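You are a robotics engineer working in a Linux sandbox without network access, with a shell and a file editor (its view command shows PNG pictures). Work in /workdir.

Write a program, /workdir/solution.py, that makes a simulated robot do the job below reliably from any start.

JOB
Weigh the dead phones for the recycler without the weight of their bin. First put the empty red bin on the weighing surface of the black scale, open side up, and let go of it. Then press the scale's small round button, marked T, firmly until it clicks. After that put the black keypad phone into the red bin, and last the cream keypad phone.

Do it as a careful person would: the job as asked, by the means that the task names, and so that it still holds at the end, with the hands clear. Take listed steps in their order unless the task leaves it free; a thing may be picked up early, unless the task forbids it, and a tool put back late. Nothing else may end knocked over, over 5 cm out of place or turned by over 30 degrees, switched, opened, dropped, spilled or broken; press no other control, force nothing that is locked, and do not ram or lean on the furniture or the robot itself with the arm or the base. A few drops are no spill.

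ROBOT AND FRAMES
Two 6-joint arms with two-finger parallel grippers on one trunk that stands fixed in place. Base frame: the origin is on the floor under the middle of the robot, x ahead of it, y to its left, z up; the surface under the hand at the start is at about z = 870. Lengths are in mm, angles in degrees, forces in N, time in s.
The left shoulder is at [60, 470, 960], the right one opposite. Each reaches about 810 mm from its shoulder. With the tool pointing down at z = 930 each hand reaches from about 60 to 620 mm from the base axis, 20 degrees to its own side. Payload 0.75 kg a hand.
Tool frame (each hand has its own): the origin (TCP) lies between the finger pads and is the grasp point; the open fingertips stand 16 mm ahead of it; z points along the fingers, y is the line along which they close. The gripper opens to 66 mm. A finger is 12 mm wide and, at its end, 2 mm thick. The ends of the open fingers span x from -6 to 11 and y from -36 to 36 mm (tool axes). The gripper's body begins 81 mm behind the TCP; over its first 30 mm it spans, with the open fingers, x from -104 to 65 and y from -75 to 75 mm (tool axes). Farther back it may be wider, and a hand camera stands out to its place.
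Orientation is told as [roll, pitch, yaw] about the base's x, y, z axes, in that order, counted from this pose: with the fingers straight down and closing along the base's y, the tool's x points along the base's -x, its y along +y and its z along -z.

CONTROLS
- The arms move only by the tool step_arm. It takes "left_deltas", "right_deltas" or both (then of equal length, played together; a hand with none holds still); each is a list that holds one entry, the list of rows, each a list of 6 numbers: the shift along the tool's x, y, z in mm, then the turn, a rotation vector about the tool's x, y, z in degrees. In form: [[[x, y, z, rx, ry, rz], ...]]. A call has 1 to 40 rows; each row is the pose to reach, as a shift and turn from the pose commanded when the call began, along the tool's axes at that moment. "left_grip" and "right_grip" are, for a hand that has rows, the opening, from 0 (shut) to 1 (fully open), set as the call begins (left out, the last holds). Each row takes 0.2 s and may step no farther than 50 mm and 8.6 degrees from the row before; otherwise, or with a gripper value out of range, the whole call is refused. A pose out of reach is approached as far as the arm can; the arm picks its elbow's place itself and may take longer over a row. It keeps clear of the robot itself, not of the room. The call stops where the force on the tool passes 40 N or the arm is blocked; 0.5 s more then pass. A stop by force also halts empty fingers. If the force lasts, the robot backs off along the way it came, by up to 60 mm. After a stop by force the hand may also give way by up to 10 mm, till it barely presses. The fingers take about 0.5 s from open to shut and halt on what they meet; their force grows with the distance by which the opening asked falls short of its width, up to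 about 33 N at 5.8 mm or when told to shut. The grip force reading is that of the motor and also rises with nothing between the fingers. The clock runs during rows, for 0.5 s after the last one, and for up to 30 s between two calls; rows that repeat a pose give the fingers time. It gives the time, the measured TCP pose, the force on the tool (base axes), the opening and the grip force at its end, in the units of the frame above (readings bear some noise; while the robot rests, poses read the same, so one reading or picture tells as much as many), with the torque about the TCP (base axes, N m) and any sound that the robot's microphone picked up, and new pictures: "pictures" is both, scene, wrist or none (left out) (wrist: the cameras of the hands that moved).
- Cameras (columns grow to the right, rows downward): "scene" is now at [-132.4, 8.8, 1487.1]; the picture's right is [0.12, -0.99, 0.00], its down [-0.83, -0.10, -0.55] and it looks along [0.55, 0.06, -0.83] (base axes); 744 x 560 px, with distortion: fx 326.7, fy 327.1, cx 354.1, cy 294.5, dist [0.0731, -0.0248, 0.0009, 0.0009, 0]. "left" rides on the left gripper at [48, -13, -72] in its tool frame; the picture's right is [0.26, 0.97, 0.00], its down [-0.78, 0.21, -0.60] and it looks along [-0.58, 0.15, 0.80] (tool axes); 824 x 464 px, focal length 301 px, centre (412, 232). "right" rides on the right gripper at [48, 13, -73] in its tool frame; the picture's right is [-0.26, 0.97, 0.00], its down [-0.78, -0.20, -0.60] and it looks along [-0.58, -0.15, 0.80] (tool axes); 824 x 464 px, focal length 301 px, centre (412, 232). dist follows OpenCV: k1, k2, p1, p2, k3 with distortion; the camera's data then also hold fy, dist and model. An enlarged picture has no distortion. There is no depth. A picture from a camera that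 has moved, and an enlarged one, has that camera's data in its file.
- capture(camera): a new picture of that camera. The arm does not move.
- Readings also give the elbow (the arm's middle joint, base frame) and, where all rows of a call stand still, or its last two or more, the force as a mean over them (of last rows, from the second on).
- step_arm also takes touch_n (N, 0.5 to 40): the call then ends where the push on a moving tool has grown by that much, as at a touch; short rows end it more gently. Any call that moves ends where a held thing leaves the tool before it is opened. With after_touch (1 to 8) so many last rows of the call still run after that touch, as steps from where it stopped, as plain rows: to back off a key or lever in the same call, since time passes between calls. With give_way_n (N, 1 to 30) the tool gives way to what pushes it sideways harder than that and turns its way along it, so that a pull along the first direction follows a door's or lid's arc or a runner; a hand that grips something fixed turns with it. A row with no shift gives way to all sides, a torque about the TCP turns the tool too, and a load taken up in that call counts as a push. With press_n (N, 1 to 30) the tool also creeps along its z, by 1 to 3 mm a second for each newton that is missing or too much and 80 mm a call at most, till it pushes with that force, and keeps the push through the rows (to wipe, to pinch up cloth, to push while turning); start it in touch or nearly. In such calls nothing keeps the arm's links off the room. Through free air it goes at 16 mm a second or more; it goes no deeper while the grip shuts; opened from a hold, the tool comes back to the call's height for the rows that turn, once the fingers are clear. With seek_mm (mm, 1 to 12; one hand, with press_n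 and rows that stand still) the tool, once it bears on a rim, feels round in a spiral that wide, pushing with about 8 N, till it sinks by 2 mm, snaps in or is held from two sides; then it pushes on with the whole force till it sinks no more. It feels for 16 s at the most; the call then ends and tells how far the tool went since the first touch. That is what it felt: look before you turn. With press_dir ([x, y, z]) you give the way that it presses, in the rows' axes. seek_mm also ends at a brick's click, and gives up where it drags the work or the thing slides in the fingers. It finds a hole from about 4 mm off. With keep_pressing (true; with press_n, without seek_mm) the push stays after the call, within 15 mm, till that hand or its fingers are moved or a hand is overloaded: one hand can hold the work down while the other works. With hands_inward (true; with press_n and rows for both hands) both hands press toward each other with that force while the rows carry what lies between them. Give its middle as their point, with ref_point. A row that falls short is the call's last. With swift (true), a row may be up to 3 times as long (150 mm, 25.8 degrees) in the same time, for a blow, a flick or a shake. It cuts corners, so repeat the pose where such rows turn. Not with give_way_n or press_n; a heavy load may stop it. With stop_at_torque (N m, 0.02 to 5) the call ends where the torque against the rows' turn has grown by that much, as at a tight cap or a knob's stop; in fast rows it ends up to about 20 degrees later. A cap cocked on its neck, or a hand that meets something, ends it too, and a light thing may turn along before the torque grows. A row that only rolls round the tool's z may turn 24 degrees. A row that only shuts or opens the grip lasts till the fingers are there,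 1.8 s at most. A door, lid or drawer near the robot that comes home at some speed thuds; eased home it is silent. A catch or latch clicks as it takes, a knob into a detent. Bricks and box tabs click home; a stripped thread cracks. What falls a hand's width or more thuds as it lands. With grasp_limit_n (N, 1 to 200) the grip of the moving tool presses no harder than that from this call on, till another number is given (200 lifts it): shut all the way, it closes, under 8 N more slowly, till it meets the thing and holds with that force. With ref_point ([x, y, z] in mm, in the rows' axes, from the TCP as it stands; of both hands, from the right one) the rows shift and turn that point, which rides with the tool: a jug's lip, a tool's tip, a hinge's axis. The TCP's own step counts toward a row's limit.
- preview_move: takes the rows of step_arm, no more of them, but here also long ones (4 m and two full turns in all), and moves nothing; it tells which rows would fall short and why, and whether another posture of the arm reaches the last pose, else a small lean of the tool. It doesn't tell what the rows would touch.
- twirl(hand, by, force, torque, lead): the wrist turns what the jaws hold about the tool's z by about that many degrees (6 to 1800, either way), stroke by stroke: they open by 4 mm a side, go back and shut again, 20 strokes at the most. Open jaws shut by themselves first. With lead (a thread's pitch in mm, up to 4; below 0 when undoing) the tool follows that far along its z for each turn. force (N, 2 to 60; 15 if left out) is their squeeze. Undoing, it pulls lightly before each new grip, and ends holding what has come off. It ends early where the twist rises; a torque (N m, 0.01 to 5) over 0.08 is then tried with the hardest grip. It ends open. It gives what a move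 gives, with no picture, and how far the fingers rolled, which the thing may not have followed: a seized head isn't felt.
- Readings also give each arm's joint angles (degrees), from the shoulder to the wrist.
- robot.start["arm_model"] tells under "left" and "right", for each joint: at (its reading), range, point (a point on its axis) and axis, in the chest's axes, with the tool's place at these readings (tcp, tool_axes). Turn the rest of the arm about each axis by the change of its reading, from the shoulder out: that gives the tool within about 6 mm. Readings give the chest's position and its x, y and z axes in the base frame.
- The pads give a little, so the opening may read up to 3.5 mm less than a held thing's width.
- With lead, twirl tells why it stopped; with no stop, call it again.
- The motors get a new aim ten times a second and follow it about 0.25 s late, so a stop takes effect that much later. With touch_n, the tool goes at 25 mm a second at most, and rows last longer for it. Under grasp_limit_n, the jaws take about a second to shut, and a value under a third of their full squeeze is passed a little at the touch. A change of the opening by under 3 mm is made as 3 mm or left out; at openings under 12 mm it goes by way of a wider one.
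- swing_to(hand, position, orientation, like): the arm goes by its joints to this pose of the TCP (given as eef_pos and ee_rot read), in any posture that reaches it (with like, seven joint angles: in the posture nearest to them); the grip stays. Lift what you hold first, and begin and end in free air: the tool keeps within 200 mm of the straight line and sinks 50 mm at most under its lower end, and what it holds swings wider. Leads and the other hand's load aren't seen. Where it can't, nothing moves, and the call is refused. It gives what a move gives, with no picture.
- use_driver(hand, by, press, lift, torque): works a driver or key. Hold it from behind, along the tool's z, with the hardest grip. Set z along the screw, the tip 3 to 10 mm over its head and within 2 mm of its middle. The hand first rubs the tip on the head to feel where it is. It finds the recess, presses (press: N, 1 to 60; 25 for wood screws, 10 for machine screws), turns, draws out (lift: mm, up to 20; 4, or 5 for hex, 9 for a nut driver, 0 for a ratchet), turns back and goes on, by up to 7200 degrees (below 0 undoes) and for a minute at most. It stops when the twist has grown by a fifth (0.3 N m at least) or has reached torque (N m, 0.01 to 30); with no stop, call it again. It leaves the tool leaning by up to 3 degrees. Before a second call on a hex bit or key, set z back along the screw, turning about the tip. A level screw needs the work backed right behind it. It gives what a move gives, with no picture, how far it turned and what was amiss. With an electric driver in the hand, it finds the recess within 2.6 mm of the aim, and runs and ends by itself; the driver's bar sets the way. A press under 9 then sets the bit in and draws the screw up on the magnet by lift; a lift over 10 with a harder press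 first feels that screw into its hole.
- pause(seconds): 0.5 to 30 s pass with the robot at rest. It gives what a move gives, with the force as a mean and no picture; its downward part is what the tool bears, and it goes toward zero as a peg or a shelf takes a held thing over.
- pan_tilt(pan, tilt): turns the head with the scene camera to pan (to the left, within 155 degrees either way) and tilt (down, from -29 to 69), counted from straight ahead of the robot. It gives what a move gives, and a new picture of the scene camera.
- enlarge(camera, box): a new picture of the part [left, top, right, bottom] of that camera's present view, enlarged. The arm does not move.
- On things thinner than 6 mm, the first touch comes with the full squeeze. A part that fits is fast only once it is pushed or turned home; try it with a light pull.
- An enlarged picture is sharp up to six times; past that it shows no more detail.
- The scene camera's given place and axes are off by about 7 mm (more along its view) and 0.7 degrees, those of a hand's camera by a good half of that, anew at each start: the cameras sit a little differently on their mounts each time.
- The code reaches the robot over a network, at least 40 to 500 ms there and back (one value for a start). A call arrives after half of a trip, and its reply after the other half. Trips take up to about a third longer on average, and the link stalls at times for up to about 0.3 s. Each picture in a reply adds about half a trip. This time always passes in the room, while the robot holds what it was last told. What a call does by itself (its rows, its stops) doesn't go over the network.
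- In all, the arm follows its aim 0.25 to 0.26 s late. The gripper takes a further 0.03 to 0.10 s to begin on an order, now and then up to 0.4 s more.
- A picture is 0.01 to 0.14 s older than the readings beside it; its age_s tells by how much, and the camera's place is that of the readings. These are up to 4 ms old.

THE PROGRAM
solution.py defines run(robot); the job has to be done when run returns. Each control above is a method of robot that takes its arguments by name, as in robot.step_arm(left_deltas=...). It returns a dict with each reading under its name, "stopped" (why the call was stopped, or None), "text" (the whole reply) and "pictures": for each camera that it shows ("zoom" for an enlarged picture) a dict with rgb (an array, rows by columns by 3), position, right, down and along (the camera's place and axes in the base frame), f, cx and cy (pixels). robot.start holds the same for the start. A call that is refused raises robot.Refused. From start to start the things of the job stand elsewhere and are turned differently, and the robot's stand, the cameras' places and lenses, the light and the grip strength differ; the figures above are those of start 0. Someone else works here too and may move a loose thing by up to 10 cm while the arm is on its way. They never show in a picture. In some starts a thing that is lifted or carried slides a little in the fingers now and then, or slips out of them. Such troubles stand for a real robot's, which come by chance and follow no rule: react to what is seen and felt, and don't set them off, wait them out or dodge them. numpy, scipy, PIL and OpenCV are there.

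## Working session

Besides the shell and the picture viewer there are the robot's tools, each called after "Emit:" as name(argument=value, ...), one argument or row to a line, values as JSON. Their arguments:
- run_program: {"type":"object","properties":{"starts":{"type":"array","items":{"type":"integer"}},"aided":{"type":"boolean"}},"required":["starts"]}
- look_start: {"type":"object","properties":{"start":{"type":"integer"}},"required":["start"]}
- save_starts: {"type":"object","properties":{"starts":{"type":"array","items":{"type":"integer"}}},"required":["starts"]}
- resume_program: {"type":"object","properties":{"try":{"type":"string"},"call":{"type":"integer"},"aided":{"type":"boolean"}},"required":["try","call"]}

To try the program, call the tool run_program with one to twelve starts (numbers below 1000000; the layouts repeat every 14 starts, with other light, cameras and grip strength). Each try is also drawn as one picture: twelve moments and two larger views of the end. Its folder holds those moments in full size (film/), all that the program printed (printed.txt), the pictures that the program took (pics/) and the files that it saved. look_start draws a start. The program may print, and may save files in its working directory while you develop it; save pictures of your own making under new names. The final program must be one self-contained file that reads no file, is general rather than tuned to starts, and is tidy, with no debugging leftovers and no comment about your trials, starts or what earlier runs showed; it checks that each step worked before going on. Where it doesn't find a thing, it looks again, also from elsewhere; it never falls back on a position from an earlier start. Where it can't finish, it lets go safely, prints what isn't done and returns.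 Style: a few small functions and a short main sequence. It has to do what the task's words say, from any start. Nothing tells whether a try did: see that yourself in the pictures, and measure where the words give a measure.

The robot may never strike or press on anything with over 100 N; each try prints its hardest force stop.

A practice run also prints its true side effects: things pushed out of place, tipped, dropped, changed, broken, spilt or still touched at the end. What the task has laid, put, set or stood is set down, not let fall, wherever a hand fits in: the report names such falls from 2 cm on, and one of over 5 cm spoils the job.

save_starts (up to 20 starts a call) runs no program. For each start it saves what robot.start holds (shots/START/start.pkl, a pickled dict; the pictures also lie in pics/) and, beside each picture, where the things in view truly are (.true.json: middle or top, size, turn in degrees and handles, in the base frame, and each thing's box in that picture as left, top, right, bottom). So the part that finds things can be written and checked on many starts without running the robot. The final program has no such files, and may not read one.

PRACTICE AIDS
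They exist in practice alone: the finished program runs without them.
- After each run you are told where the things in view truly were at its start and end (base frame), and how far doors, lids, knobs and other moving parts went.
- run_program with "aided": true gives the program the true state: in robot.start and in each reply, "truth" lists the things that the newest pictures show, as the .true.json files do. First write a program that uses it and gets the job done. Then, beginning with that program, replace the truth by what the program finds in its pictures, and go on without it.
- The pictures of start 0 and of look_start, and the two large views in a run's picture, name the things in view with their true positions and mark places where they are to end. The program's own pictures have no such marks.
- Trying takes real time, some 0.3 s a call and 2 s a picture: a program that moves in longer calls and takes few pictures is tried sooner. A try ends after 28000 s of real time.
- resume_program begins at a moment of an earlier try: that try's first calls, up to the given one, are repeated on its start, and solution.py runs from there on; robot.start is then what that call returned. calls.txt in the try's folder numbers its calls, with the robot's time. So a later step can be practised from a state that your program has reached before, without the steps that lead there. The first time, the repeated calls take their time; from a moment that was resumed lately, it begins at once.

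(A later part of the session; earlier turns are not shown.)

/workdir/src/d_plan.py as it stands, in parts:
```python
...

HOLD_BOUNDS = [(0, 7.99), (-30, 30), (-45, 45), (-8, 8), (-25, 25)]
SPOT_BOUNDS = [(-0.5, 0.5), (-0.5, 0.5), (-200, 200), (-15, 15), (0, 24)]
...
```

```bash
cd /workdir && cat src/e_steps* dev.py build.py lg.py mm.py pl.sh; cat t1.py t9.py t10.py
```

```text
# ---------------------------------------------------------------- the steps

def raised(pose, height):
    return nudged(pose, (height - pose[2, 3]) * UP)


def overhead(hand, scene, pose):
    """The pose lifted above what stands on the counter, and drawn back from the cabinet."""
    pose = raised(pose, max(OVERHEAD_Z, pose[2, 3]))
    gap = scene["cabinet"].gap(apply(hand.within_reach(pose, SPARE_REACH), hand.points(FULL_OPENING))).min()
    return hand.within_reach(nudged(pose, min(gap - 25, 0) * scene["cabinet"].pose[:3, 0]), SPARE_REACH)


def travel(hand, scene, goal):
    hand.follow(route(hand, goal, scene.others(hand.load and hand.load.name) + [scene.counter]))


def rise(hand, scene):
    if hand.pose[2, 3] < OVERHEAD_Z - 15:
        hand.go(hand.within_reach(raised(hand.pose, OVERHEAD_Z), SPARE_REACH), 7)


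def park(hand, scene):
    rise(hand, scene)
    travel(hand, scene, hand.home)


def look_at(hand, scene, thing, pose):
    """A picture of a thing from some way back along the fingers, with the hand turned as in pose."""
    top = thing.place + thing.size[2] * UP
    lookout = nudged(pose, top - pose[:3, 3]) @ frame(-thing.size[0] / 5, 0, 85 if hand.load else 135)
    travel(hand, scene, overhead(hand, scene, lookout))
    return hand.picture()


def approach(hand, scene, thing, pose, hiding):
    """Bring the fingertips to a pose at a thing, looking at it from afar and again from close by."""
    top = thing.place[2] + thing.size[2]
    picture = look_at(hand, scene, thing, pose)
    scene.confirm(scene.things.get(thing.name, scene["bin"]))
    hand.sight(picture, thing, hiding, 45)
    hand.go(hand.within_reach(raised(pose, OVERHEAD_Z), SPARE_REACH))
    hand.go(raised(pose, top + 22))
    hand.sight(hand.picture(), thing, hiding, 20)
    hand.go(raised(pose, top + 12))
    hand.go(pose, 6, free=False)


def pick(hand, scene, thing, hold):
    hand.grip(grip_opening(thing))
    approach(hand, scene, thing, thing.pose @ hold, [] if thing.name == "bin" else scene.others(thing.name, "cabinet"))
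    hand.grip(0)
    hand.load, hand.hold = thing, inv(thing.pose) @ hand.pose
    hand.go(nudged(hand.pose, 18 * UP), 5)
    hand.check_load(hand.picture())
    rise(hand, scene)


def let_go(hand, scene, place, yaw):
    hand.grip(release_opening(hand.load))
    scene.things[hand.load.name], hand.load = replace(hand.load, place=place, yaw=yaw), None
    rise(hand, scene)


def set_down(hand, scene, site, planned):
    """Carry the load to a site, lower it near the planned spot and let go."""
    if site.name == "bin":
        picture = look_at(hand, scene, site, planned @ hand.hold)
        hand.check_load(picture)
        hand.sight(picture, site, [], 45)
    spot = plan_release(hand, scene, site, planned)
    travel(hand, scene, overhead(hand, scene, spot @ hand.hold))
    picture = hand.picture()
    hand.check_load(picture)
    if site.name == "bin":
        hand.sight(picture, site, [], 20)
    hand.go(hand.within_reach(raised(spot @ hand.hold, OVERHEAD_Z - 15), SPARE_REACH))
    hand.go(nudged(spot @ hand.hold, -2 * UP), 6, free=False)
    floor = site.place[2] + {"scale": SEAT[2], "bin": BIN_WALL, "counter": 0}[site.name]
    let_go(hand, scene, np.r_[spot[:2, 3], floor], heading(spot[:, 0]))


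def transfer(scene, thing, plan):
    TRACE('plan', thing.name, plan)
    pick(plan.hand, scene, thing, plan.hold)
    set_down(plan.hand, scene, plan.site, plan.spot)


def nearest(hands, thing):
    return min(hands, key=lambda hand: norm(thing.place - hand.shoulder))


def best_plan(hands, scene, thing, site, taker=None):
    near = [hand for hand in hands if hand is nearest(hands, thing) or norm(thing.place - hand.shoulder) < 740]
    return min((plan_transfer(hand, scene, thing, site, taker) for hand in near), key=lambda plan: plan.cost)


def plan_stowing(hands, scene, phone):
    """A plan that takes a phone to the bin, or to a place on the counter from where that is much easier."""
    direct = best_plan(hands, scene, phone, scene["bin"])
    if direct.cost < 75:
        return direct
    relay = best_plan(hands, scene, phone, scene.counter, nearest(hands, scene["bin"]))
    moved = replace(phone, place=np.r_[relay.spot[:2, 3], COUNTER_Z], yaw=heading(relay.spot[:, 0]))
    onward = best_plan(hands, scene, moved, scene["bin"])
    TRACE('relay', direct.cost, relay.cost, onward.cost)
    return relay if 20 + relay.cost / 2 + onward.cost < direct.cost else direct


def bin_seated(scene):
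    offset = scene["scale"].local(scene["bin"].place) - SEAT
    return -10 < offset[0] < 18 and abs(offset[1]) < 18 and abs(wrap(scene["bin"].yaw - scene["scale"].yaw, 180)) < 8


def place_bin(hands, scene):
    if not bin_seated(scene):
        plan = best_plan(hands, scene, scene["bin"], scene["scale"])
        transfer(scene, scene["bin"], plan)
        park(plan.hand, scene)
        scene.survey()
        TRACE('seat', scene["scale"].local(scene["bin"].place) - SEAT, scene["bin"].yaw - scene["scale"].yaw)
    if not bin_seated(scene):
        raise Trouble("the bin does not stand squarely on the scale")


def press_tare(hands, scene):
    pose, _, hand = min(((*plan_press(hand, scene), hand) for hand in hands), key=lambda plan: plan[1])
    hand.grip(0)
    approach(hand, scene, Thing("display", scene["scale"].world(DISPLAY), scene["scale"].yaw), pose, [scene["bin"]])
    for depth in range(8, 49, 8):
        hand.follow(nudged(pose, -depth * UP)[None], free=False)
        if "click" in hand.reading["text"]:
            hand.follow(nudged(pose, 10 * UP)[None], free=False)
            return
    raise Trouble("the button did not click")


def look_for(hand, scene, name):
    """Look for a phone with a hand camera, in the bin and else on the counter."""
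    upright = frame(yaw=heading(scene["bin"].place - hand.shoulder))
    picture = look_at(hand, scene, scene["bin"], upright)
    hand.sight(picture, scene["bin"], [], 45)
    view = hand.view(picture, hand.pose)
    if not scene.find_in_bin(view, name) and scene.find(view, name) is None:
        raise Trouble(f"the {name} is not to be seen")


def stow(hands, scene, name):
    """Put a phone in the bin, by way of a handier place on the counter if no hand can do so at once."""
    if name in scene.unseen or scene.stowed(name):
        look_for(nearest(hands, scene["bin"]), scene, name)
    for _ in range(3):
        if scene.stowed(name):
            return
        settle(hands, scene)
        plan = plan_stowing(hands, scene, scene[name])
        transfer(scene, scene[name], plan)
        if plan.site.name == "bin":
            look_for(plan.hand, scene, name)
    if not scene.stowed(name):
        raise Trouble(f"the {name} is not in the bin")


def settle(hands, scene):
    """Put back what the hands still hold, park them and look at the counter anew."""
    away = [hand for hand in hands if norm(hand.read_pose[:2, 3] - hand.home[:2, 3]) > 60]
    for hand in away:
        if hand.load and hand.holding():
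            rise(hand, scene)
            set_down(hand, scene, scene["scale"] if hand.load.name == "bin" else scene.counter, hand.load.pose)
        hand.load = None
        park(hand, scene)
    if away or not scene.things:
        scene.survey()


def attempt(step, hands, scene):
    for _ in range(5):
        try:
            settle(hands, scene)
            step(hands, scene)
            return True
        except Trouble as trouble:
            print(f"Setback: {trouble}")
    return False


def run(robot):
    scene, hands = Scene(robot), [Hand(robot, "left"), Hand(robot, "right")]
    for hand in hands:
        hand.calibrate()
    steps = {"put the bin on the scale": place_bin, "press the tare button": press_tare,
             "put the black phone in the bin": partial(stow, name="black phone"),
             "put the cream phone in the bin": partial(stow, name="cream phone"), "clear the hands": settle}
    for index, step in enumerate(steps.values()):
        if not attempt(step, hands, scene):
            print("Not done:", "; ".join(list(steps)[index:]))
            return


# ---------------------------------------------------------------- dev hooks
import pickle as _pickle, time as _time, traceback as _tb
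_LOG, _OUT, _N = [], open("log.txt", "w"), [0]
np.set_printoptions(precision=1, suppress=True, linewidth=200)
def _say(*a):
    print(_N[0], *a, file=_OUT, flush=True)
def _draw(view, thing, motion, tag):
    im = np.uint8(np.clip(view.rgb * 1.2, 0, 255))[..., ::-1].copy()
    im[view.clear == 0] //= 2
    e = thing_edges(thing, view.eye)[0]
    for pts, col in ((e, (255, 128, 0)), (apply(motion, e), (0, 255, 0))):
        for p in view.pixels(pts):
            cv2.circle(im, tuple(int(v) for v in p * 16), 12, col, -1, cv2.LINE_AA, 4)
    cv2.imwrite(f"o{_N[0]:03d}_{tag}.jpg", im)
def TRACE(kind, *a):
    if kind in ("sight", "load"):
        hand, view, thing, motion, score, fitting = a
        d = coordinates(inv(thing.pose) @ motion @ thing.pose)
        _say(kind, hand.name, thing.name, "moved", d, f"score {score:.2f} fit {fitting:.2f}", "prior", hand.shift, hand.twist)
        _draw(view, thing, motion, kind)
        _LOG.append((kind, dict(n=_N[0], hand=hand.name, thing=(thing.name, thing.place, thing.yaw), motion=motion, pose=hand.pose, read=hand.read_pose, mount=hand.mount, balance=hand.balance, hold=hand.hold, load=hand.load and (hand.load.name, hand.load.place, hand.load.yaw), opening=hand.opening), None))
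    elif kind == "plan":
        p = a[1]
        _say("PLAN", a[0], p.hand.name, f"{p.cost:.0f} hold", coordinates(p.hold), p.site.name, coordinates(inv(p.site.pose) @ p.spot))
    elif kind == "stowed":
        _say("stowed", a[1].name, a[1].place - a[3].place, f"{a[1].yaw - a[3].yaw:.1f} certainty {a[2]:.2f}")
        _draw(a[0], a[3], a[1].pose @ inv(a[3].pose), kind)
    else:
        _say(kind, *a)
class _Proxy:
    def __init__(s, robot):
        s.r, s.start, s.Refused = robot, robot.start, robot.Refused
    def __getattr__(s, name):
        def call(**kw):
            r = getattr(s.r, name)(**kw); _N[0] += 1
            _LOG.append((name, kw, {k: ({c: {q: w for q, w in p.items() if q != "rgb"} for c, p in v.items()} if k == "pictures" else v) for k, v in r.items()}))
            if name == "step_arm":
                h = "left" if "left_deltas" in kw else "right"
                extra = [l for l in r["text"].splitlines() if "sound" in l.lower() or "click" in l or "thud" in l]
                _say(h[0], len(kw[h + "_deltas"][0]), "t", r["time_s"], r[h + "_eef_pos"], "F", r[h + "_wrist_force"], "o", r[h + "_opening"], r["stopped"] or "", *extra)
            return r
        return call
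_follow, _survey, _run = Hand.follow, Scene.survey, run
def _f(self, poses, free=True):
    _follow(self, poses, free)
    goal = self.within_reach(poses[-1])
    _say("   miss", (self.pose - goal)[:3, 3], turn_of(self.pose @ inv(goal)))
def _s(self):
    try:
        _survey(self)
    finally:
        _say("SURVEY", {n[:5]: tuple(int(round(v)) for v in (*t.place, t.yaw)) for n, t in self.things.items()})
        _LOG.append(("survey", dict(n=_N[0], things={n: (t.place, t.yaw) for n, t in self.things.items()}), None))
Hand.follow, Scene.survey = _f, _s
def run(robot):
    try:
        _run(_Proxy(robot))
    except Exception:
        print(_tb.format_exc()[-900:])
    finally:
        _pickle.dump(_LOG, open("log.pkl", "wb"))
import glob,sys,re
s='\n'.join(open(f).read().rstrip('\n')+'\n\n' for f in sorted(glob.glob('/workdir/src/*.py'))).rstrip('\n')+'\n'
if 'final' in sys.argv: s=re.sub(r'(?m)^ *TRACE\(.*\n','',s)
else: s+=open('/workdir/dev.py').read()
open('/workdir/solution.py','w').write(s)
compile(s,'solution.py','exec')
print(len(s.splitlines()),'lines')
import sys,re
# compact log: merge miss lines, drop trivial routes
out=[]
for l in open(sys.argv[1]+'/log.txt'):
    l=re.sub(r'\s+',' ',l.strip()).replace('[ ','[').replace(' ]',']')
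    if ' route [[0. 0. 0. 0.3' in l: continue
    if ' miss ' in l: out[-1]+=' | '+l.split(' miss ')[1]; continue
    l=re.sub(r'(\d\.\d\d)\d+',r'\1',l)
    out.append(l)
lo,hi=(int(sys.argv[2]),int(sys.argv[3])) if len(sys.argv)>3 else (0,9999)
brief='b' in sys.argv
for l in out:
    n=l.split()[0]
    if n.isdigit() and lo<=int(n)<=hi:
        if brief and re.match(r'\d+ [lr] \d',l) and 'stopped' not in l and 'sound' not in l.lower(): continue
        print(l[:230])
import sys,cv2
from mont import mont
fs=sys.argv[2:]; ims=[cv2.imread(f) for f in fs]
M=mont(ims,int(sys.argv[1]),[f.split('/')[1][4:]+'/'+f.split('/')[-1][:-4] if f.count('/')>1 else f for f in fs])
s=min(1,1700/M.shape[1]); cv2.imwrite('v/a.jpg',cv2.resize(M,None,fx=s,fy=s,interpolation=cv2.INTER_AREA))
export OMP_NUM_THREADS=1 OPENBLAS_NUM_THREADS=1; (python t10.py 0 1 2 3 4 5 6 > v/p1.txt & python t10.py 7 8 9 10 11 12 13 > v/p2.txt; wait); cat v/p1.txt v/p2.txt | sed 's/  */ /g'
import pickle,json,time,glob
from mont import mont
exec(compile(''.join(open(f).read() for f in sorted(glob.glob('src/*.py'))),'all','exec'))
np.set_printoptions(precision=1,suppress=True,linewidth=200)
NM={'scrap bin':('bin',90),'parts scale':('scale',90),'black keypad phone':('black phone',90),'cream keypad phone':('cream phone',90),'rubber stamp':('stamp',90)}
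def truth(r):
    T={}
    for t in r['truth'] if 'truth' in r else r['things']:
        if t['name'] in NM:
            n,o=NM[t['name']]; T[n]=Thing(n,np.array([*t['centre'][:2],t['foot_top_z'][0]]),t['yaw']+o)
    return T
def draw(view,things,motion=np.eye(4),gain=1):
    im=np.uint8(np.clip(view.rgb*gain,0,255))[...,::-1].copy()
    im[view.clear==0]//=2
    for t in things:
        for p in view.pixels(apply(motion,thing_edges(t,view.eye)[0])): cv2.circle(im,tuple(np.int32(p*16)),12,(0,255,0),-1,cv2.LINE_AA,4)
    return im
def readpose(r,h):
    return frame(*r[h+'_eef_pos'],*r[h+'_ee_rot'][::-1])@frame(-4.5,0,-16)
S=[15,16,18,19,21,22,23]
def logs(): return {s:pickle.load(open(f'runs/004_start{s}/log.pkl','rb')) for s in S}
def pic(path):
    j=json.load(open(path[:-4]+'.json')); j['rgb']=cv2.imread(path)[...,::-1].copy(); return j
def wristlog(run):
    """yield (kind, rec, picture) for sight/load records"""
    L=pickle.load(open(f'{run}/log.pkl','rb')); files=sorted(f for f in glob.glob(f'{run}/pics/*.png') if ('left' in f or 'right' in f) and '/000_' not in f)
    k=-1; tr=None
    for name,kw,r in L:
        if name=='capture': k+=1; tr=r.get('truth')
        if name in('sight','load'): yield name,dict(kw,truth=tr),pic(files[k])
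def mkview(rec,p,pose):
    v=replace(View.of(p,rec['balance']),pose=pose@rec['mount'])
    return v.without([apply(pose,part) for part in finger_blocks(rec['opening'])],6)
TRACE=lambda *a:None
from t1 import *
import sys
class FR:
    def __init__(s,st): s.start=st
CAB=pickle.load(open('cab.pkl','rb')) if glob.glob('cab.pkl') else None
def layout(k):
    st=pickle.load(open(f'shots/{k}/start.pkl','rb')); T={}; dr={}
    for kk in (k,k+14):
      for f in glob.glob(f'shots/{kk}/pics/*.true.json'):
        j=json.load(open(f)); T.update(truth(j)); dr.update({t['name']:t for t in j['things'] if 'cabinet drawer' in t['name']})
    sc=Scene(FR(st)); sc.things=T
    if not dr:
        T['cabinet']=Thing('cabinet',T['scale'].world(np.array([260,0,0.])),T['scale'].yaw); return sc,[Hand(sc.robot,h) for h in('left','right')]
    n,d=next(iter(dr.items())); yaw=heading(-np.array(d['axis'])); col={'left':1.5,'second':.5,'third':-.5,'right':-1.5}[n.split()[1]]
    T['cabinet']=Thing('cabinet',np.r_[d['centre'][:2],870.]+frame(yaw=yaw)[:3,:3]@[4,-col*97,0],yaw)
    return sc,[Hand(sc.robot,h) for h in('left','right')]
if __name__=='__main__':
  for k in range(14):
    try: sc,H=layout(k)
    except Exception as e: print(k,e); continue
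    print(k,{n[:5]:(int(t.place[0]),int(t.place[1]),int(wrap(t.yaw))) for n,t in sc.things.items()})
  h=H[1]; q=h.joints(h.read_pose); print(q,h.reading['right_joint angles'],np.abs(h.poses_at(q)-h.read_pose).max())
from t9 import *
import t1
def show(p):
    a=coordinates(p.hold); b=coordinates(inv(p.site.pose)@p.spot)
    return f'{p.hand.name[0]} {p.cost:4.0f} hold{np.int32(np.round(a))} {p.site.name[:3]}{np.int32(np.round(b[:5]))}'
t1.TRACE=lambda k,*a: k=='relay' and print('     (direct, relay, onward)',np.int32(a))
if __name__=='__main__':
  for k in map(int,sys.argv[1:]):
    sc,H=layout(k); t0=time.time()
    sc.things['bin']=Thing('bin',sc['scale'].world(SEAT),sc['scale'].yaw); print(k)
    for n in ['black phone','cream phone']:
      for lim in range(3):
        p=plan_stowing(H,sc,sc[n])
        print('  ',n[:5],show(p),f'{time.time()-t0:.0f}s')
        c=coordinates(p.spot); sc.things[n]=Thing(n,np.r_[c[:2],891 if p.site.name=='bin' else 870],c[3])
        if p.site.name=='bin': break
```

```bash
cd /workdir && ls runs; python lg.py runs/008_start4 20 60
```

```text
002_start0
003_start3
004_start15
004_start16
004_start18
004_start19
004_start21
004_start22
004_start23
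005_start2
006_start2
007_start2
008_start0
008_start4
008_start7
20 l 11 t 47.4 [479.0, 315.9, 1020.7] F [0.2, -0.5, -10.0] o 2.5 | [0.3 0.1 1.4] [-0. -0.2 -0.1]
20 release [0.1 0. 155.9 -1.1 9.] 0.00
20 route [[-105.8 -117.9 2.9 0. -11.3 -14.1 4.8 0.8]] 14.39 [14.4 0.]
21 l 19 t 53.8 [408.5, 46.4, 1022.1] F [-16.6, 19.3, -10.2] o 2.5 | [-0.4 0. 3.2] [0. -0.6 0.2]
23 l 3 t 56.1 [408.0, 45.5, 1006.9] F [-6.5, 6.9, -1.2] o 2.5 | [-1.4 -0.6 2.8] [-0.1 -0.1 0.1]
24 l 11 t 59.3 [410.8, 43.9, 958.3] F [-1.8, 0.7, 9.3] o 2.5 | [0.9 -1.6 6.2] [-0.6 -0.5 0.1]
25 l 3 t 61.1 [410.7, 44.1, 952.1] F [1.8, -2.3, 6.7] o 36.4
26 l 11 t 64.3 [410.1, 45.2, 1020.8] F [16.6, -17.8, 4.8] o 36.4 | [0.4 -0. 1.9] [-0.1 -0.1 0.]
27 l 25 t 70.3 [246.7, 446.9, 1082.4] F [11.3, -2.1, 6.0] o 36.4 | [-3.6 1.3 2.1] [-1. -1.1 -0.2]
29 SURVEY {'bin': (492, 33, 888, -180), 'scale': (469, 32, 870, -1), 'cabin': (729, 32, 870, 0), 'stamp': (312, -189, 870, 6), 'black': (559, -140, 870, 161), 'cream': (351, -94, 870, -180)}
29 seat [1.4 0.7 -0.] -179.14
30 r 3 t 76.4 [256.2, -442.4, 1081.6] F [9.9, -1.5, 7.6] o 0.0
31 r 26 t 82.6 [326.9, 29.7, 1030.5] F [-9.0, -23.5, -8.6] o 0.0 | [-4.4 3.7 0.6] [-0.2 -0.4 -0.3]
34 confirm bin [0.5 0.4 0.] 0.20
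34 sight right display moved [-3.4 11.1 4.7 3.2 0.5 -0.] score 0.70 fit 1.00 prior [0. 0. 0.] [0. 0. 0.]
35 r 8 t 89.0 [377.5, -11.6, 1020.6] F [-1.7, -0.9, -0.5] o 0.0 | [-2.1 2.4 -6.1] [-0.4 0.1 0.3]
36 r 10 t 91.9 [380.0, -14.4, 936.1] F [2.2, 3.7, 6.0] o 0.0 | [0.4 -0.3 4.4] [0.5 -0.4 0.]
37 sight right display moved [-5.7 2.6 -2.8 1.1 0.3 0.3] score 0.60 fit 0.98 prior [1.7 -8.3 -5.1] [0. -0.5 -3.2]
38 r 3 t 94.4 [373.1, -9.8, 917.6] F [1.9, 2.7, 5.6] o 0.0 | [-2.4 1.7 -0.9] [-0.1 0.2 0.]
39 r 3 t 95.9 [376.2, -12.0, 910.5] F [1.5, 6.6, 7.2] o 0.0 heard: click | [0.7 -0.5 -1.] [0.1 0.1 0.2]
40 r 1 t 97.1 [376.4, -12.1, 909.4] F [3.5, 8.5, 15.5] o 0.0 | [1.1 -0.6 5.9] [0.1 -0.7 0.3]
41 r 1 t 98.3 [376.3, -12.0, 909.4] F [-0.8, 2.7, 21.9] o 0.0 | [1.1 -0.3 13.9] [0.6 -1.2 0.3]
42 r 1 t 99.5 [377.2, -10.3, 909.9] F [-3.4, -1.0, 21.8] o 0.0 | [2.1 1.6 22.4] [1.3 -1.3 0.2]
43 r 1 t 100.7 [377.5, -10.1, 909.5] F [-3.6, 0.3, 32.7] o 0.0 | [2.4 1.9 30.] [1.6 -1.4 0.3]
44 r 1 t 101.8 [378.6, -8.2, 909.4] F [-3.5, 0.3, 39.6] o 0.0 | [3.7 4. 38.] [2.1 -2.3 0.8]
45 r 1 t 103.2 [379.4, -7.7, 910.7] F [-3.6, -8.3, -2.0] o 0.0 stopped in row 1 (right hand): the force on the tool passed its limit at 50 N (the readings are from after the stop); the commanded pose is now the measured one
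46 r 18 t 107.7 [380.0, -8.3, 1019.3] F [-7.4, -14.4, -8.3] o 0.0 | [0.5 -0.7 -4.1] [-0.4 0.2 -0.]
47 r 25 t 113.7 [251.5, -430.7, 1084.5] F [10.4, 4.1, 5.2] o 0.0 | [-2.1 -1.7 1.6] [0.9 -0.7 0.6]
49 SURVEY {'bin': (492, 33, 888, -180), 'scale': (469, 32, 870, -1), 'cabin': (729, 32, 870, 0), 'stamp': (312, -189, 870, 6), 'black': (559, -140, 870, 161), 'cream': (351, -94, 870, -180)}
50 r 3 t 120.2 [251.0, -431.1, 1084.0] F [6.3, 2.9, 3.4] o 0.0
51 r 26 t 126.4 [320.3, 39.3, 1034.0] F [-7.6, -23.0, -8.4] o 0.0 | [-5.1 2.6 2.2] [-0.1 -0.5 -0.3]
54 confirm bin [0.4 0.5 0.] 0.18
54 sight right display moved [5. -4.4 4.1 -1.1 -0.4 -0.2] score 0.77 fit 1.00 prior [6. -10.9 -1.9] [-0.3 -0.8 -4.3]
55 r 10 t 133.2 [377.7, -11.4, 1026.7] F [-11.7, -19.7, -8.0] o 0.0 | [-1.6 3.1 -0.4] [0.3 -0. 0.3]
56 r 11 t 136.4 [379.6, -14.9, 932.8] F [0.9, 3.2, 5.4] o 0.0 | [0.3 -0.7 0.7] [-0. -0.2 -0.3]
57 sight right display moved [-5.5 2.9 -3. 0.8 0.5 -0.1] score 0.66 fit 0.98 prior [1.9 -8. -5.6] [-0.1 -0.4 -3.2]
58 r 3 t 138.8 [374.1, -10.4, 917.9] F [1.5, 2.3, 6.6] o 0.0 | [-1. 0.7 -1.3] [0.1 -0.2 0.3]
59 r 2 t 140.2 [373.6, -11.2, 911.6] F [-3.7, -5.4, 3.3] o 0.0 | [-1.6 -0.1 -0.6] [-0.1 0.3 0.1]
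60 r 1 t 141.4 [374.5, -10.5, 909.2] F [2.3, 7.0, 13.7] o 0.0 heard: click | [-0.7 0.6 5.] [0.2 0.2 0.2]
```

```bash
cd /workdir && python lg.py runs/008_start7 0 999 b
```

```text
6 SURVEY {'bin': (414, 335, 870, 102), 'scale': (457, 140, 870, 1), 'cabin': (719, 113, 870, 1), 'stamp': (308, -82, 870, 6), 'black': (530, -141, 870, 12), 'cream': (399, -2, 870, -166)}
6 PLAN bin left 2 hold [72. 0. 50. -90. 0. 0.] scale [22. 0. 18. 180. 0. 0.]
11 confirm bin [0.1 -0.1 0.] 0.84
11 sight left bin moved [-15.6 5.1 0.8 -2.9 1.7 0.4] score 0.89 fit 1.00 prior [0. 0. 0.] [0. 0. 0.]
14 sight left bin moved [-0.1 -1.1 0.6 0.2 0.1 -0.2] score 0.67 fit 1.00 prior [1.4 8. -0.7] [1.8 -0. 2.9]
20 release [0.1 0. 155.9 -1.1 9.] 0.08
29 SURVEY {'bin': (483, 140, 888, 179), 'scale': (458, 139, 870, 0), 'cabin': (718, 113, 870, 1), 'stamp': (305, -83, 870, 6), 'black': (530, -141, 870, 12), 'cream': (399, -2, 870, -166)}
29 seat [2.7 0.2 0.] 179.10
34 confirm bin [0.2 -1.6 0.] 0.34
34 sight left display moved [-4.6 0.8 -1.9 -0.1 2.3 0.4] score 0.78 fit 1.00 prior [0.9 7.7 -1.1] [1.9 0.1 2.7]
37 sight left display moved [-3.3 -0.8 -1. 0.7 0.6 0.7] score 0.57 fit 0.98 prior [0.4 7.8 -1.1] [1.4 -2.1 2.9]
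45 SURVEY {'bin': (483, 140, 888, 180), 'scale': (458, 139, 870, 0), 'cabin': (718, 112, 870, 1), 'stamp': (305, -83, 870, 6), 'black': (530, -141, 870, 12), 'cream': (399, -2, 870, -166)}
45 relay 302.53 133.80 45.88
45 PLAN black phone right 134 hold [-3.3 0. 2.3 179.9 9.4 0.2] counter [-105.3 -185. 3. 143.5 2.1 0.]
51 confirm black phone [-0. -0.1 0.] 0.76
51 sight right black phone moved [-1.7 -11.7 1.5 1. 0.3 -1.7] score 0.57 fit 0.75 prior [0. 0. 0.] [0. 0. 0.]
54 sight right black phone moved [3.4 3.4 -1.4 1. -1.1 -0.3] score 0.69 fit 1.00 prior [-0.3 7.5 -1.2] [1.7 0.1 -1.]
59 load right black phone moved [-1.2 -0.6 0.5 0.2 -1.1 -1.3] score 0.63 fit 1.00 prior [-2.3 3.6 0.3] [1.7 1.2 -2.]
60 release [-0.3 -0.5 143.5 -0.1 0.] 2.14
63 load right black phone moved [0.1 -0.1 0.1 -0.2 -0.3 -0.1] score 0.59 fit 0.97 prior [-2.3 3.6 0.3] [1.7 1.2 -2.]
70 SURVEY {'bin': (483, 140, 888, 179), 'scale': (458, 139, 870, 0), 'cabin': (718, 112, 870, 1), 'stamp': (305, -83, 870, 6), 'black': (432, -86, 870, 145), 'cream': (399, -2, 870, -166)}
70 PLAN black phone left 47 hold [7.1 0. 3.8 179.8 -29.7 -0.9] bin [0.8 3.2 13.9 -89. -11.3 0.]
75 confirm black phone [-0.1 -0.2 0.] 0.43
75 sight left black phone moved [-4.4 -3.9 5.9 -0.5 2.5 -0.9] score 0.68 fit 1.00 prior [2.7 8.9 0.6] [0.6 -2.8 2.2]
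78 sight left black phone moved [-1.9 1. -0.1 0.1 -0.2 -0.5] score 0.71 fit 1.00 prior [2.3 6.1 -1.3] [1.4 -0.2 2.6]
83 load left black phone moved [1.4 -0.5 0.4 -0. 0.3 -0.3] score 0.54 fit 0.94 prior [1.4 8.3 -1.3] [0.9 -0.1 2.5]
86 load left black phone moved [0. -0. -0. -0.2 0.1 -0.4] score 0.38 fit 0.83 prior [1.4 8.3 -1.3] [0.9 -0.1 2.5]
86 sight left bin moved [-2.4 0.6 -0.2 0.1 0.3 0.3] score 0.46 fit 1.00 prior [1.4 8.3 -1.3] [0.9 -0.1 2.5]
86 release [0. 0. -89.1 -12.1 0.] 15.88
86 route [[-6. -9.9 -8.2 0.2 1.6 39.1 42.6 0.2]] 0.59 [0. 0.6]
88 load left black phone moved [0.1 0.6 0.2 -0.7 0.1 0.3] score 0.41 fit 0.72 prior [-0.1 8.1 -0.8] [1.2 0.2 2.4]
88 sight left bin moved [0.7 -0. 1. 0.4 0.1 0.1] score 0.55 fit 1.00 prior [-0.1 8.1 -0.8] [1.2 0.2 2.4]
94 sight left bin moved [1.1 -2.5 -0.8 -0.6 0.1 -0.4] score 0.77 fit 1.00 prior [0.8 7.9 -1.7] [1.3 0.3 2.]
94 in bin black phone 840 3161 843
97 SURVEY {'bin': (483, 140, 888, 180), 'scale': (458, 139, 870, 0), 'cabin': (718, 112, 870, 1), 'stamp': (305, -83, 870, 6), 'black': (482, 137, 891, 90), 'cream': (399, -2, 870, -166)}
97 PLAN cream phone left 21 hold [12.1 0. 2.2 -180. -10.1 -0.] bin [-3.3 -1.5 17.7 9.3 -0.8 0.]
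102 confirm cream phone [-0. 0. 0.] 0.79
102 sight left cream phone moved [2.9 2.1 -1.8 -0.1 -0.1 0.3] score 0.76 fit 0.96 prior [2.1 6.6 -1.] [0.9 0.4 2.6]
105 sight left cream phone moved [-22.4 22.3 -0.1 0. -0. 0.] score 0.46 fit 0.06 prior [4.3 8.5 0.7] [1.2 0.3 2.7]
109 SURVEY {'bin': (483, 140, 888, 180), 'scale': (458, 139, 870, 0), 'cabin': (718, 112, 870, 1), 'stamp': (305, -83, 870, 6), 'black': (482, 137, 891, 90), 'cream': (374, -66, 870, -165)}
109 PLAN cream phone left 54 hold [-12. 0. 5.3 -3.8 18.7 8.] bin [1.7 7.5 21.5 18.3 -5.6 0.]
115 confirm cream phone [-71.2 -121.2 0.] 0.08
115 sight left cream phone moved [-2.5 -1.2 -0.2 0.4 1.1 -0.2] score 0.82 fit 0.96 prior [4.3 8.5 0.7] [1.2 0.3 2.7]
118 sight left cream phone moved [-1.3 1.7 2.3 -0.1 -0.4 -0.3] score 0.75 fit 0.85 prior [4.7 8.1 1.4] [0.8 1.4 2.3]
123 load left cream phone moved [-1.5 -1.9 0.3 -2.8 -0.4 0.2] score 0.70 fit 0.76 prior [2.8 9.5 -0.8] [0.6 0.9 2.4]
126 load left cream phone moved [-0.3 -0.2 0.5 0.1 0.5 -0.3] score 0.28 fit 0.72 prior [2.8 9.5 -0.8] [0.6 0.9 2.4]
126 sight left bin moved [0.3 -2.7 0.4 -0. -0.5 -0.3] score 0.59 fit 1.00 prior [2.8 9.5 -0.8] [0.6 0.9 2.4]
126 release [0. 0. 18.2 -6.6 0.] 5.50
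128 load left cream phone moved [-0.4 -0.3 0.8 0.3 0.7 -0.1] score 0.24 fit 0.70 prior [1.6 7.8 -1.2] [0.3 0.4 2.4]
128 sight left bin moved [-0.2 0.6 -0.1 0.1 -0. 0.2] score 0.60 fit 0.94 prior [1.6 7.8 -1.2] [0.3 0.4 2.4]
134 sight left bin moved [0.7 0.7 -0.2 -0.2 -0.1 0.4] score 0.70 fit 1.00 prior [1.4 8.1 -1.1] [0.5 0.4 2.3]
134 in bin cream phone 503 3736 1460
137 SURVEY {'bin': (483, 140, 888, 180), 'scale': (458, 139, 870, 0), 'cabin': (718, 113, 870, 1), 'stamp': (305, -83, 870, 6), 'black': (482, 137, 891, 90), 'cream': (481, 132, 891, -162)}
```

```bash
cd /workdir && export OMP_NUM_THREADS=1 OPENBLAS_NUM_THREADS=1 && python t9.py && sh pl.sh; grep -h -B3 "click" runs/00[78]*/log.txt | grep -v miss | cut -c1-150
```

```text
0 {'bin': (340, 244, -64), 'black': (653, -164, -83), 'cream': (446, -137, 138), 'stamp': (322, -205, -171), 'scale': (455, 32, 7), 'cabin': (725, 94, 6)}
1 {'bin': (509, 243, -93), 'black': (617, -202, -156), 'cream': (493, -150, 36), 'stamp': (314, -179, -175), 'scale': (464, 48, 3), 'cabin': (722, 46, 2)}
2 {'bin': (432, 202, 54), 'black': (559, -185, 124), 'cream': (401, -240, 119), 'stamp': (287, -258, -176), 'scale': (438, -31, 2), 'cabin': (733, 10, 2)}
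3 {'bin': (365, 271, 84), 'black': (494, -125, 111), 'cream': (267, -34, 100), 'scale': (457, 71, 0), 'stamp': (296, -148, -178), 'cabin': (717, 57, 0)}
4 {'bin': (502, 250, -63), 'black': (554, -133, -18), 'cream': (346, -90, -179), 'stamp': (303, -183, -177), 'scale': (461, 38, 1), 'cabin': (719, 41, 0)}
5 {'bin': (327, 296, 8), 'black': (532, -162, 26), 'cream': (280, -24, 123), 'stamp': (306, -130, -173), 'scale': (445, 104, 5), 'cabin': (704, 112, 5)}
6 {'bin': (382, 206, 58), 'black': (576, -200, -85), 'cream': (429, -200, -162), 'stamp': (278, -243, -174), 'scale': (421, -12, 4), 'cabin': (719, 39, 4)}
7 {'bin': (412, 328, -79), 'black': (531, -149, 11), 'cream': (398, -9, -166), 'scale': (456, 133, 0), 'stamp': (298, -89, -178), 'cabin': (715, 103, 0)}
8 {'bin': (509, 198, 55), 'black': (494, -181, -162), 'cream': (256, -144, 170), 'stamp': (228, -211, 177), 'scale': (407, -7, -5), 'cabin': (705, -4, -5)}
9 {'bin': (404, 170, 89), 'black': (523, -281, -87), 'cream': (407, -303, -2), 'stamp': (254, -258, -180), 'scale': (422, -44, -2), 'cabin': (680, -71, -2)}
10 {'bin': (502, 227, 94), 'black': (578, -256, 109), 'cream': (437, -182, -174), 'stamp': (306, -206, 179), 'scale': (476, 6, -3), 'cabin': (735, -7, -3)}
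11 {'bin': (530, 199, -90), 'black': (520, -164, -51), 'cream': (390, -240, 123), 'stamp': (317, -217, -180), 'scale': (485, -3, -2), 'cabin': (744, -12, -2)}
12 {'bin': (460, 193, 85), 'black': (595, -193, -135), 'cream': (499, -230, -69), 'stamp': (383, -242, -173), 'scale': (523, -9, 5), 'cabin': (782, 13, 5)}
13 {'bin': (536, 254, -7), 'black': (557, -141, 80), 'cream': (431, -151, 126), 'stamp': (348, -187, -180), 'scale': (516, 27, -2), 'cabin': (775, 17, -2)}
[ 60.6 -53.8  26.2   0.  118.4  60.6] [60.5, 24.9, 0.0, 37.6, 0.0, 118.3, 60.5] 6.539266905747354e-10
0
 (direct, relay, onward) [115 61 17]
 black r 62 hold[ 10 0 4 -20 44 0] cou[-200 153 1 -120 1] 12s
 black l 17 hold[ -2 0 2 180 10 0] bin[ 0 28 10 -86 1] 17s
 cream r 28 hold[ 3 0 3 0 -23 0] bin[10 4 25 62 -9] 21s
1
 (direct, relay, onward) [89 33 29]
 black r 34 hold[14 0 4 -4 41 0] cou[-199 165 1 -125 1] 11s
 black l 30 hold[-6 0 3 -1 13 0] bin[ -1 2 12 168 0] 17s
 cream r 34 hold[ 6 0 3 0 -23 0] bin[ 14 0 28 58 -13] 19s
2
 black r 43 hold[ -5 0 4 180 3 5] bin[ 3 -25 12 90 0] 2s
 cream r 3 hold[ 0 0 2 -180 10 0] bin[ 1 -29 17 89 0] 5s
3
 (direct, relay, onward) [88 49 9]
 black r 49 hold[ -14 0 4 -178 31 0] cou[-199 158 14 57 -14] 10s
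 black l 9 hold[ -2 0 2 -180 8 0] bin[-3 7 4 5 0] 12s
 cream l 2 hold[ 0 0 2 180 -10 0] bin[ 0 15 17 92 0] 17s
4
 (direct, relay, onward) [104 83 17]
 black r 83 hold[ 5 0 6 25 -44 5] cou[-200 148 1 24 -1] 11s
 black l 18 hold[ -6 0 2 -180 11 0] bin[-3 28 10 -2 2] 16s
 cream l 46 hold[ 9 0 5 180 -24 -6] bin[ 2 19 23 -179 -7] 21s
5
 (direct, relay, onward) [144 64 38]
 black r 64 hold[-7 0 2 0 -7 0] cou[-138 -183 1 99 0] 11s
 black l 38 hold[ -1 0 3 180 -26 0] bin[ -1 -6 13 88 -11] 16s
 cream l 2 hold[ 0 0 2 180 -2 0] bin[ -1 -2 17 159 0] 21s
6
 black r 20 hold[ 4 0 3 180 -20 0] bin[ 4 -10 11 -101 -5] 2s
 cream r 10 hold[ 1 0 3 180 -18 0] bin[ 3 1 17 -100 0] 5s
7
 (direct, relay, onward) [249 93 38]
 black r 94 hold[ -1 0 2 180 3 0] cou[-107 -189 1 139 -1] 11s
 black l 38 hold[ 0 0 3 -180 -27 0] bin[ 1 -9 13 91 -11] 16s
 cream l 20 hold[ 8 0 2 -1 11 0] bin[ 7 -20 19 -180 0] 21s
8
 black r 38 hold[ 19 0 3 -177 -25 0] bin[ 3 14 11 -94 -8] 2s
 cream r 36 hold[-12 0 3 11 -19 0] bin[-2 18 17 87 0] 7s
9
 black r 21 hold[13 0 3 0 18 0] bin[ 0 0 10 -88 -7] 2s
 cream r 1 hold[ 0 0 2 0 -6 0] bin[ -2 -19 17 0 0] 5s
10
 black r 70 hold[ 8 0 6 -178 -37 6] bin[ 13 18 11 -124 -8] 2s
 cream r 23 hold[ -5 0 3 -180 -24 0] bin[ 11 -2 23 -121 6] 5s
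11
 black r 51 hold[ 1 0 3 179 -23 0] bin[ 12 -6 18 -121 2] 3s
 cream r 22 hold[ -1 0 3 0 -23 0] bin[13 4 23 60 -7] 5s
12
 (direct, relay, onward) [82 14 79]
 black r 82 hold[ -20 0 4 -180 -23 3] bin[ 3 -9 19 -127 14] 9s
 cream r 41 hold[ -5 0 3 179 -24 0] bin[ 19 -4 29 -126 14] 11s
13
 (direct, relay, onward) [106 31 52]
 black r 32 hold[ -11 0 4 -180 38 0] cou[-200 146 5 51 -5] 11s
 black l 53 hold[ -8 0 3 179 -15 0] bin[ 9 14 18 125 13] 16s
 cream r 53 hold[ 4 0 3 -1 -27 0] bin[ 13 5 33 60 -14] 21s
54 r 2 t 114.8 [347.8, -74.5, 912.5] F [1.2, 1.2, 6.2] o 0.0 
55 r 1 t 115.7 [348.4, -73.8, 909.2] F [-0.2, 4.4, 13.9] o 0.0  heard: click
--
39 r 3 t 79.5 [378.5, -32.1, 908.4] F [0.1, 2.7, 5.7] o 0.0 
40 r 1 t 80.3 [379.6, -31.8, 905.9] F [2.4, 6.1, 16.1] o 0.0  heard: click
--
37 sight right display moved [-5.7  2.6 -2.8  1.1  0.3  0.3] score 0.60 fit 0.98 prior [ 1.7 -8.3 -5.1] [ 0.  -0.5 -3.2]
38 r 3 t 94.4 [373.1, -9.8, 917.6] F [1.9, 2.7, 5.6] o 0.0 
39 r 3 t 95.9 [376.2, -12.0, 910.5] F [1.5, 6.6, 7.2] o 0.0  heard: click
--
59 r 2 t 140.2 [373.6, -11.2, 911.6] F [-3.7, -5.4, 3.3] o 0.0 
60 r 1 t 141.4 [374.5, -10.5, 909.2] F [2.3, 7.0, 13.7] o 0.0  heard: click
--
39 l 2 t 75.4 [368.7, 76.0, 909.7] F [1.8, -3.6, 6.0] o 0.0 
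40 l 1 t 76.3 [369.2, 75.3, 907.1] F [-4.3, 4.6, 10.5] o 0.0  heard: click
```

```bash
cd /workdir && cp -r src old/src_ctx4 && sed -i 's/HOLD_BOUNDS = \[(0, 7.99), (-30, 30), (-45, 45), (-8, 8), (-25, 25)\]/HOLD_BOUNDS = [(0, 7.99), (-30, 30), (-45, 45), (-10, 10), (-0.01, 0.01)]/' src/d_plan.py && sh pl.sh
```

```text
0
 (direct, relay, onward) [179 115 15]
 black r 116 hold[14 0 8 0 45 10] cou[-200 146 0 -132 0] 11s
 black l 16 hold[ -8 0 2 180 13 0] bin[ 0 24 10 -88 4] 16s
 cream r 27 hold[ 3 0 3 0 -23 0] bin[10 2 24 61 -8] 20s
1
 (direct, relay, onward) [78 25 15]
 black r 25 hold[ 4 0 4 180 -43 0] cou[-199 167 4 -126 4] 11s
 black l 16 hold[ -8 0 2 180 10 0] bin[ -2 25 9 -89 3] 16s
 cream r 36 hold[ 8 0 3 0 -24 0] bin[ 8 -1 27 60 -12] 19s
2
 black r 34 hold[10 0 2 0 -5 -2] bin[ 2 -22 12 -177 10] 2s
 cream r 3 hold[ 0 0 2 180 10 0] bin[ -1 -28 17 89 0] 5s
3
 (direct, relay, onward) [ 86 115 47]
 black r 87 hold[ 28 0 4 0 -25 3] bin[ -2 -16 19 58 -14] 12s
 cream l 3 hold[ 1 0 2 180 -12 0] bin[ 0 5 17 92 0] 17s
4
 (direct, relay, onward) [162 121 25]
 black r 122 hold[ 27 0 7 180 22 -10] cou[-200 124 14 35 -15] 11s
 black l 25 hold[ -2 0 2 0 -10 0] bin[ 8 19 10 -53 -2] 16s
 cream l 46 hold[ 8 0 5 180 -23 -6] bin[ 1 15 23 180 -7] 21s
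5
 (direct, relay, onward) [143 61 38]
 black r 62 hold[-2 0 2 0 -8 0] cou[-138 -183 1 98 0] 11s
 black l 38 hold[ 0 0 3 -180 -26 0] bin[ 0 -3 13 90 -11] 16s
 cream l 2 hold[ 0 0 2 -180 -2 0] bin[ -1 3 17 156 0] 20s
6
 black r 17 hold[11 0 3 0 14 0] bin[ -1 -20 10 -91 -5] 3s
 cream r 9 hold[ 5 0 2 -180 -11 0] bin[ -5 -22 18 -169 -1] 5s
7
 (direct, relay, onward) [243 96 38]
 black r 96 hold[ -2 0 2 -180 8 0] cou[-106 -189 2 139 -1] 12s
 black l 38 hold[ 0 0 3 180 -28 0] bin[ 0 -13 14 89 -11] 17s
 cream l 24 hold[ 7 0 3 180 -16 0] bin[ 4 9 20 -167 -4] 22s
8
 black r 36 hold[ 20 0 3 180 -26 0] bin[ 0 19 11 -91 -9] 2s
 cream r 70 hold[-21 0 4 0 -11 6] bin[ 7 2 18 -1 1] 7s
9
 black r 24 hold[ 17 0 3 180 -21 0] bin[ 0 17 10 -90 -7] 2s
 cream r 1 hold[-1 0 2 0 -5 0] bin[ -3 -20 17 0 0] 5s
10
 black r 45 hold[ 2 0 3 0 -21 0] bin[12 -3 19 59 -4] 2s
 cream r 24 hold[ 2 0 3 -180 -23 0] bin[ 15 1 21 -122 5] 5s
11
 black r 48 hold[ 2 0 3 180 -21 0] bin[ 12 -8 16 -124 3] 2s
 cream r 22 hold[ -2 0 3 0 -24 0] bin[16 2 23 58 -7] 5s
12
 black r 69 hold[ -20 0 3 -180 -19 0] bin[ 8 -24 19 -130 15] 3s
 cream r 38 hold[ -6 0 3 180 -23 0] bin[ 18 -5 28 -126 14] 5s
13
 (direct, relay, onward) [103 31 46]
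 black r 32 hold[ -13 0 4 -180 37 0] cou[-200 147 5 51 -5] 11s
 black l 46 hold[-14 0 3 180 -14 0] bin[ 9 17 18 126 14] 16s
 cream r 51 hold[ 8 0 3 0 -27 0] bin[ 16 0 33 57 -14] 21s
```

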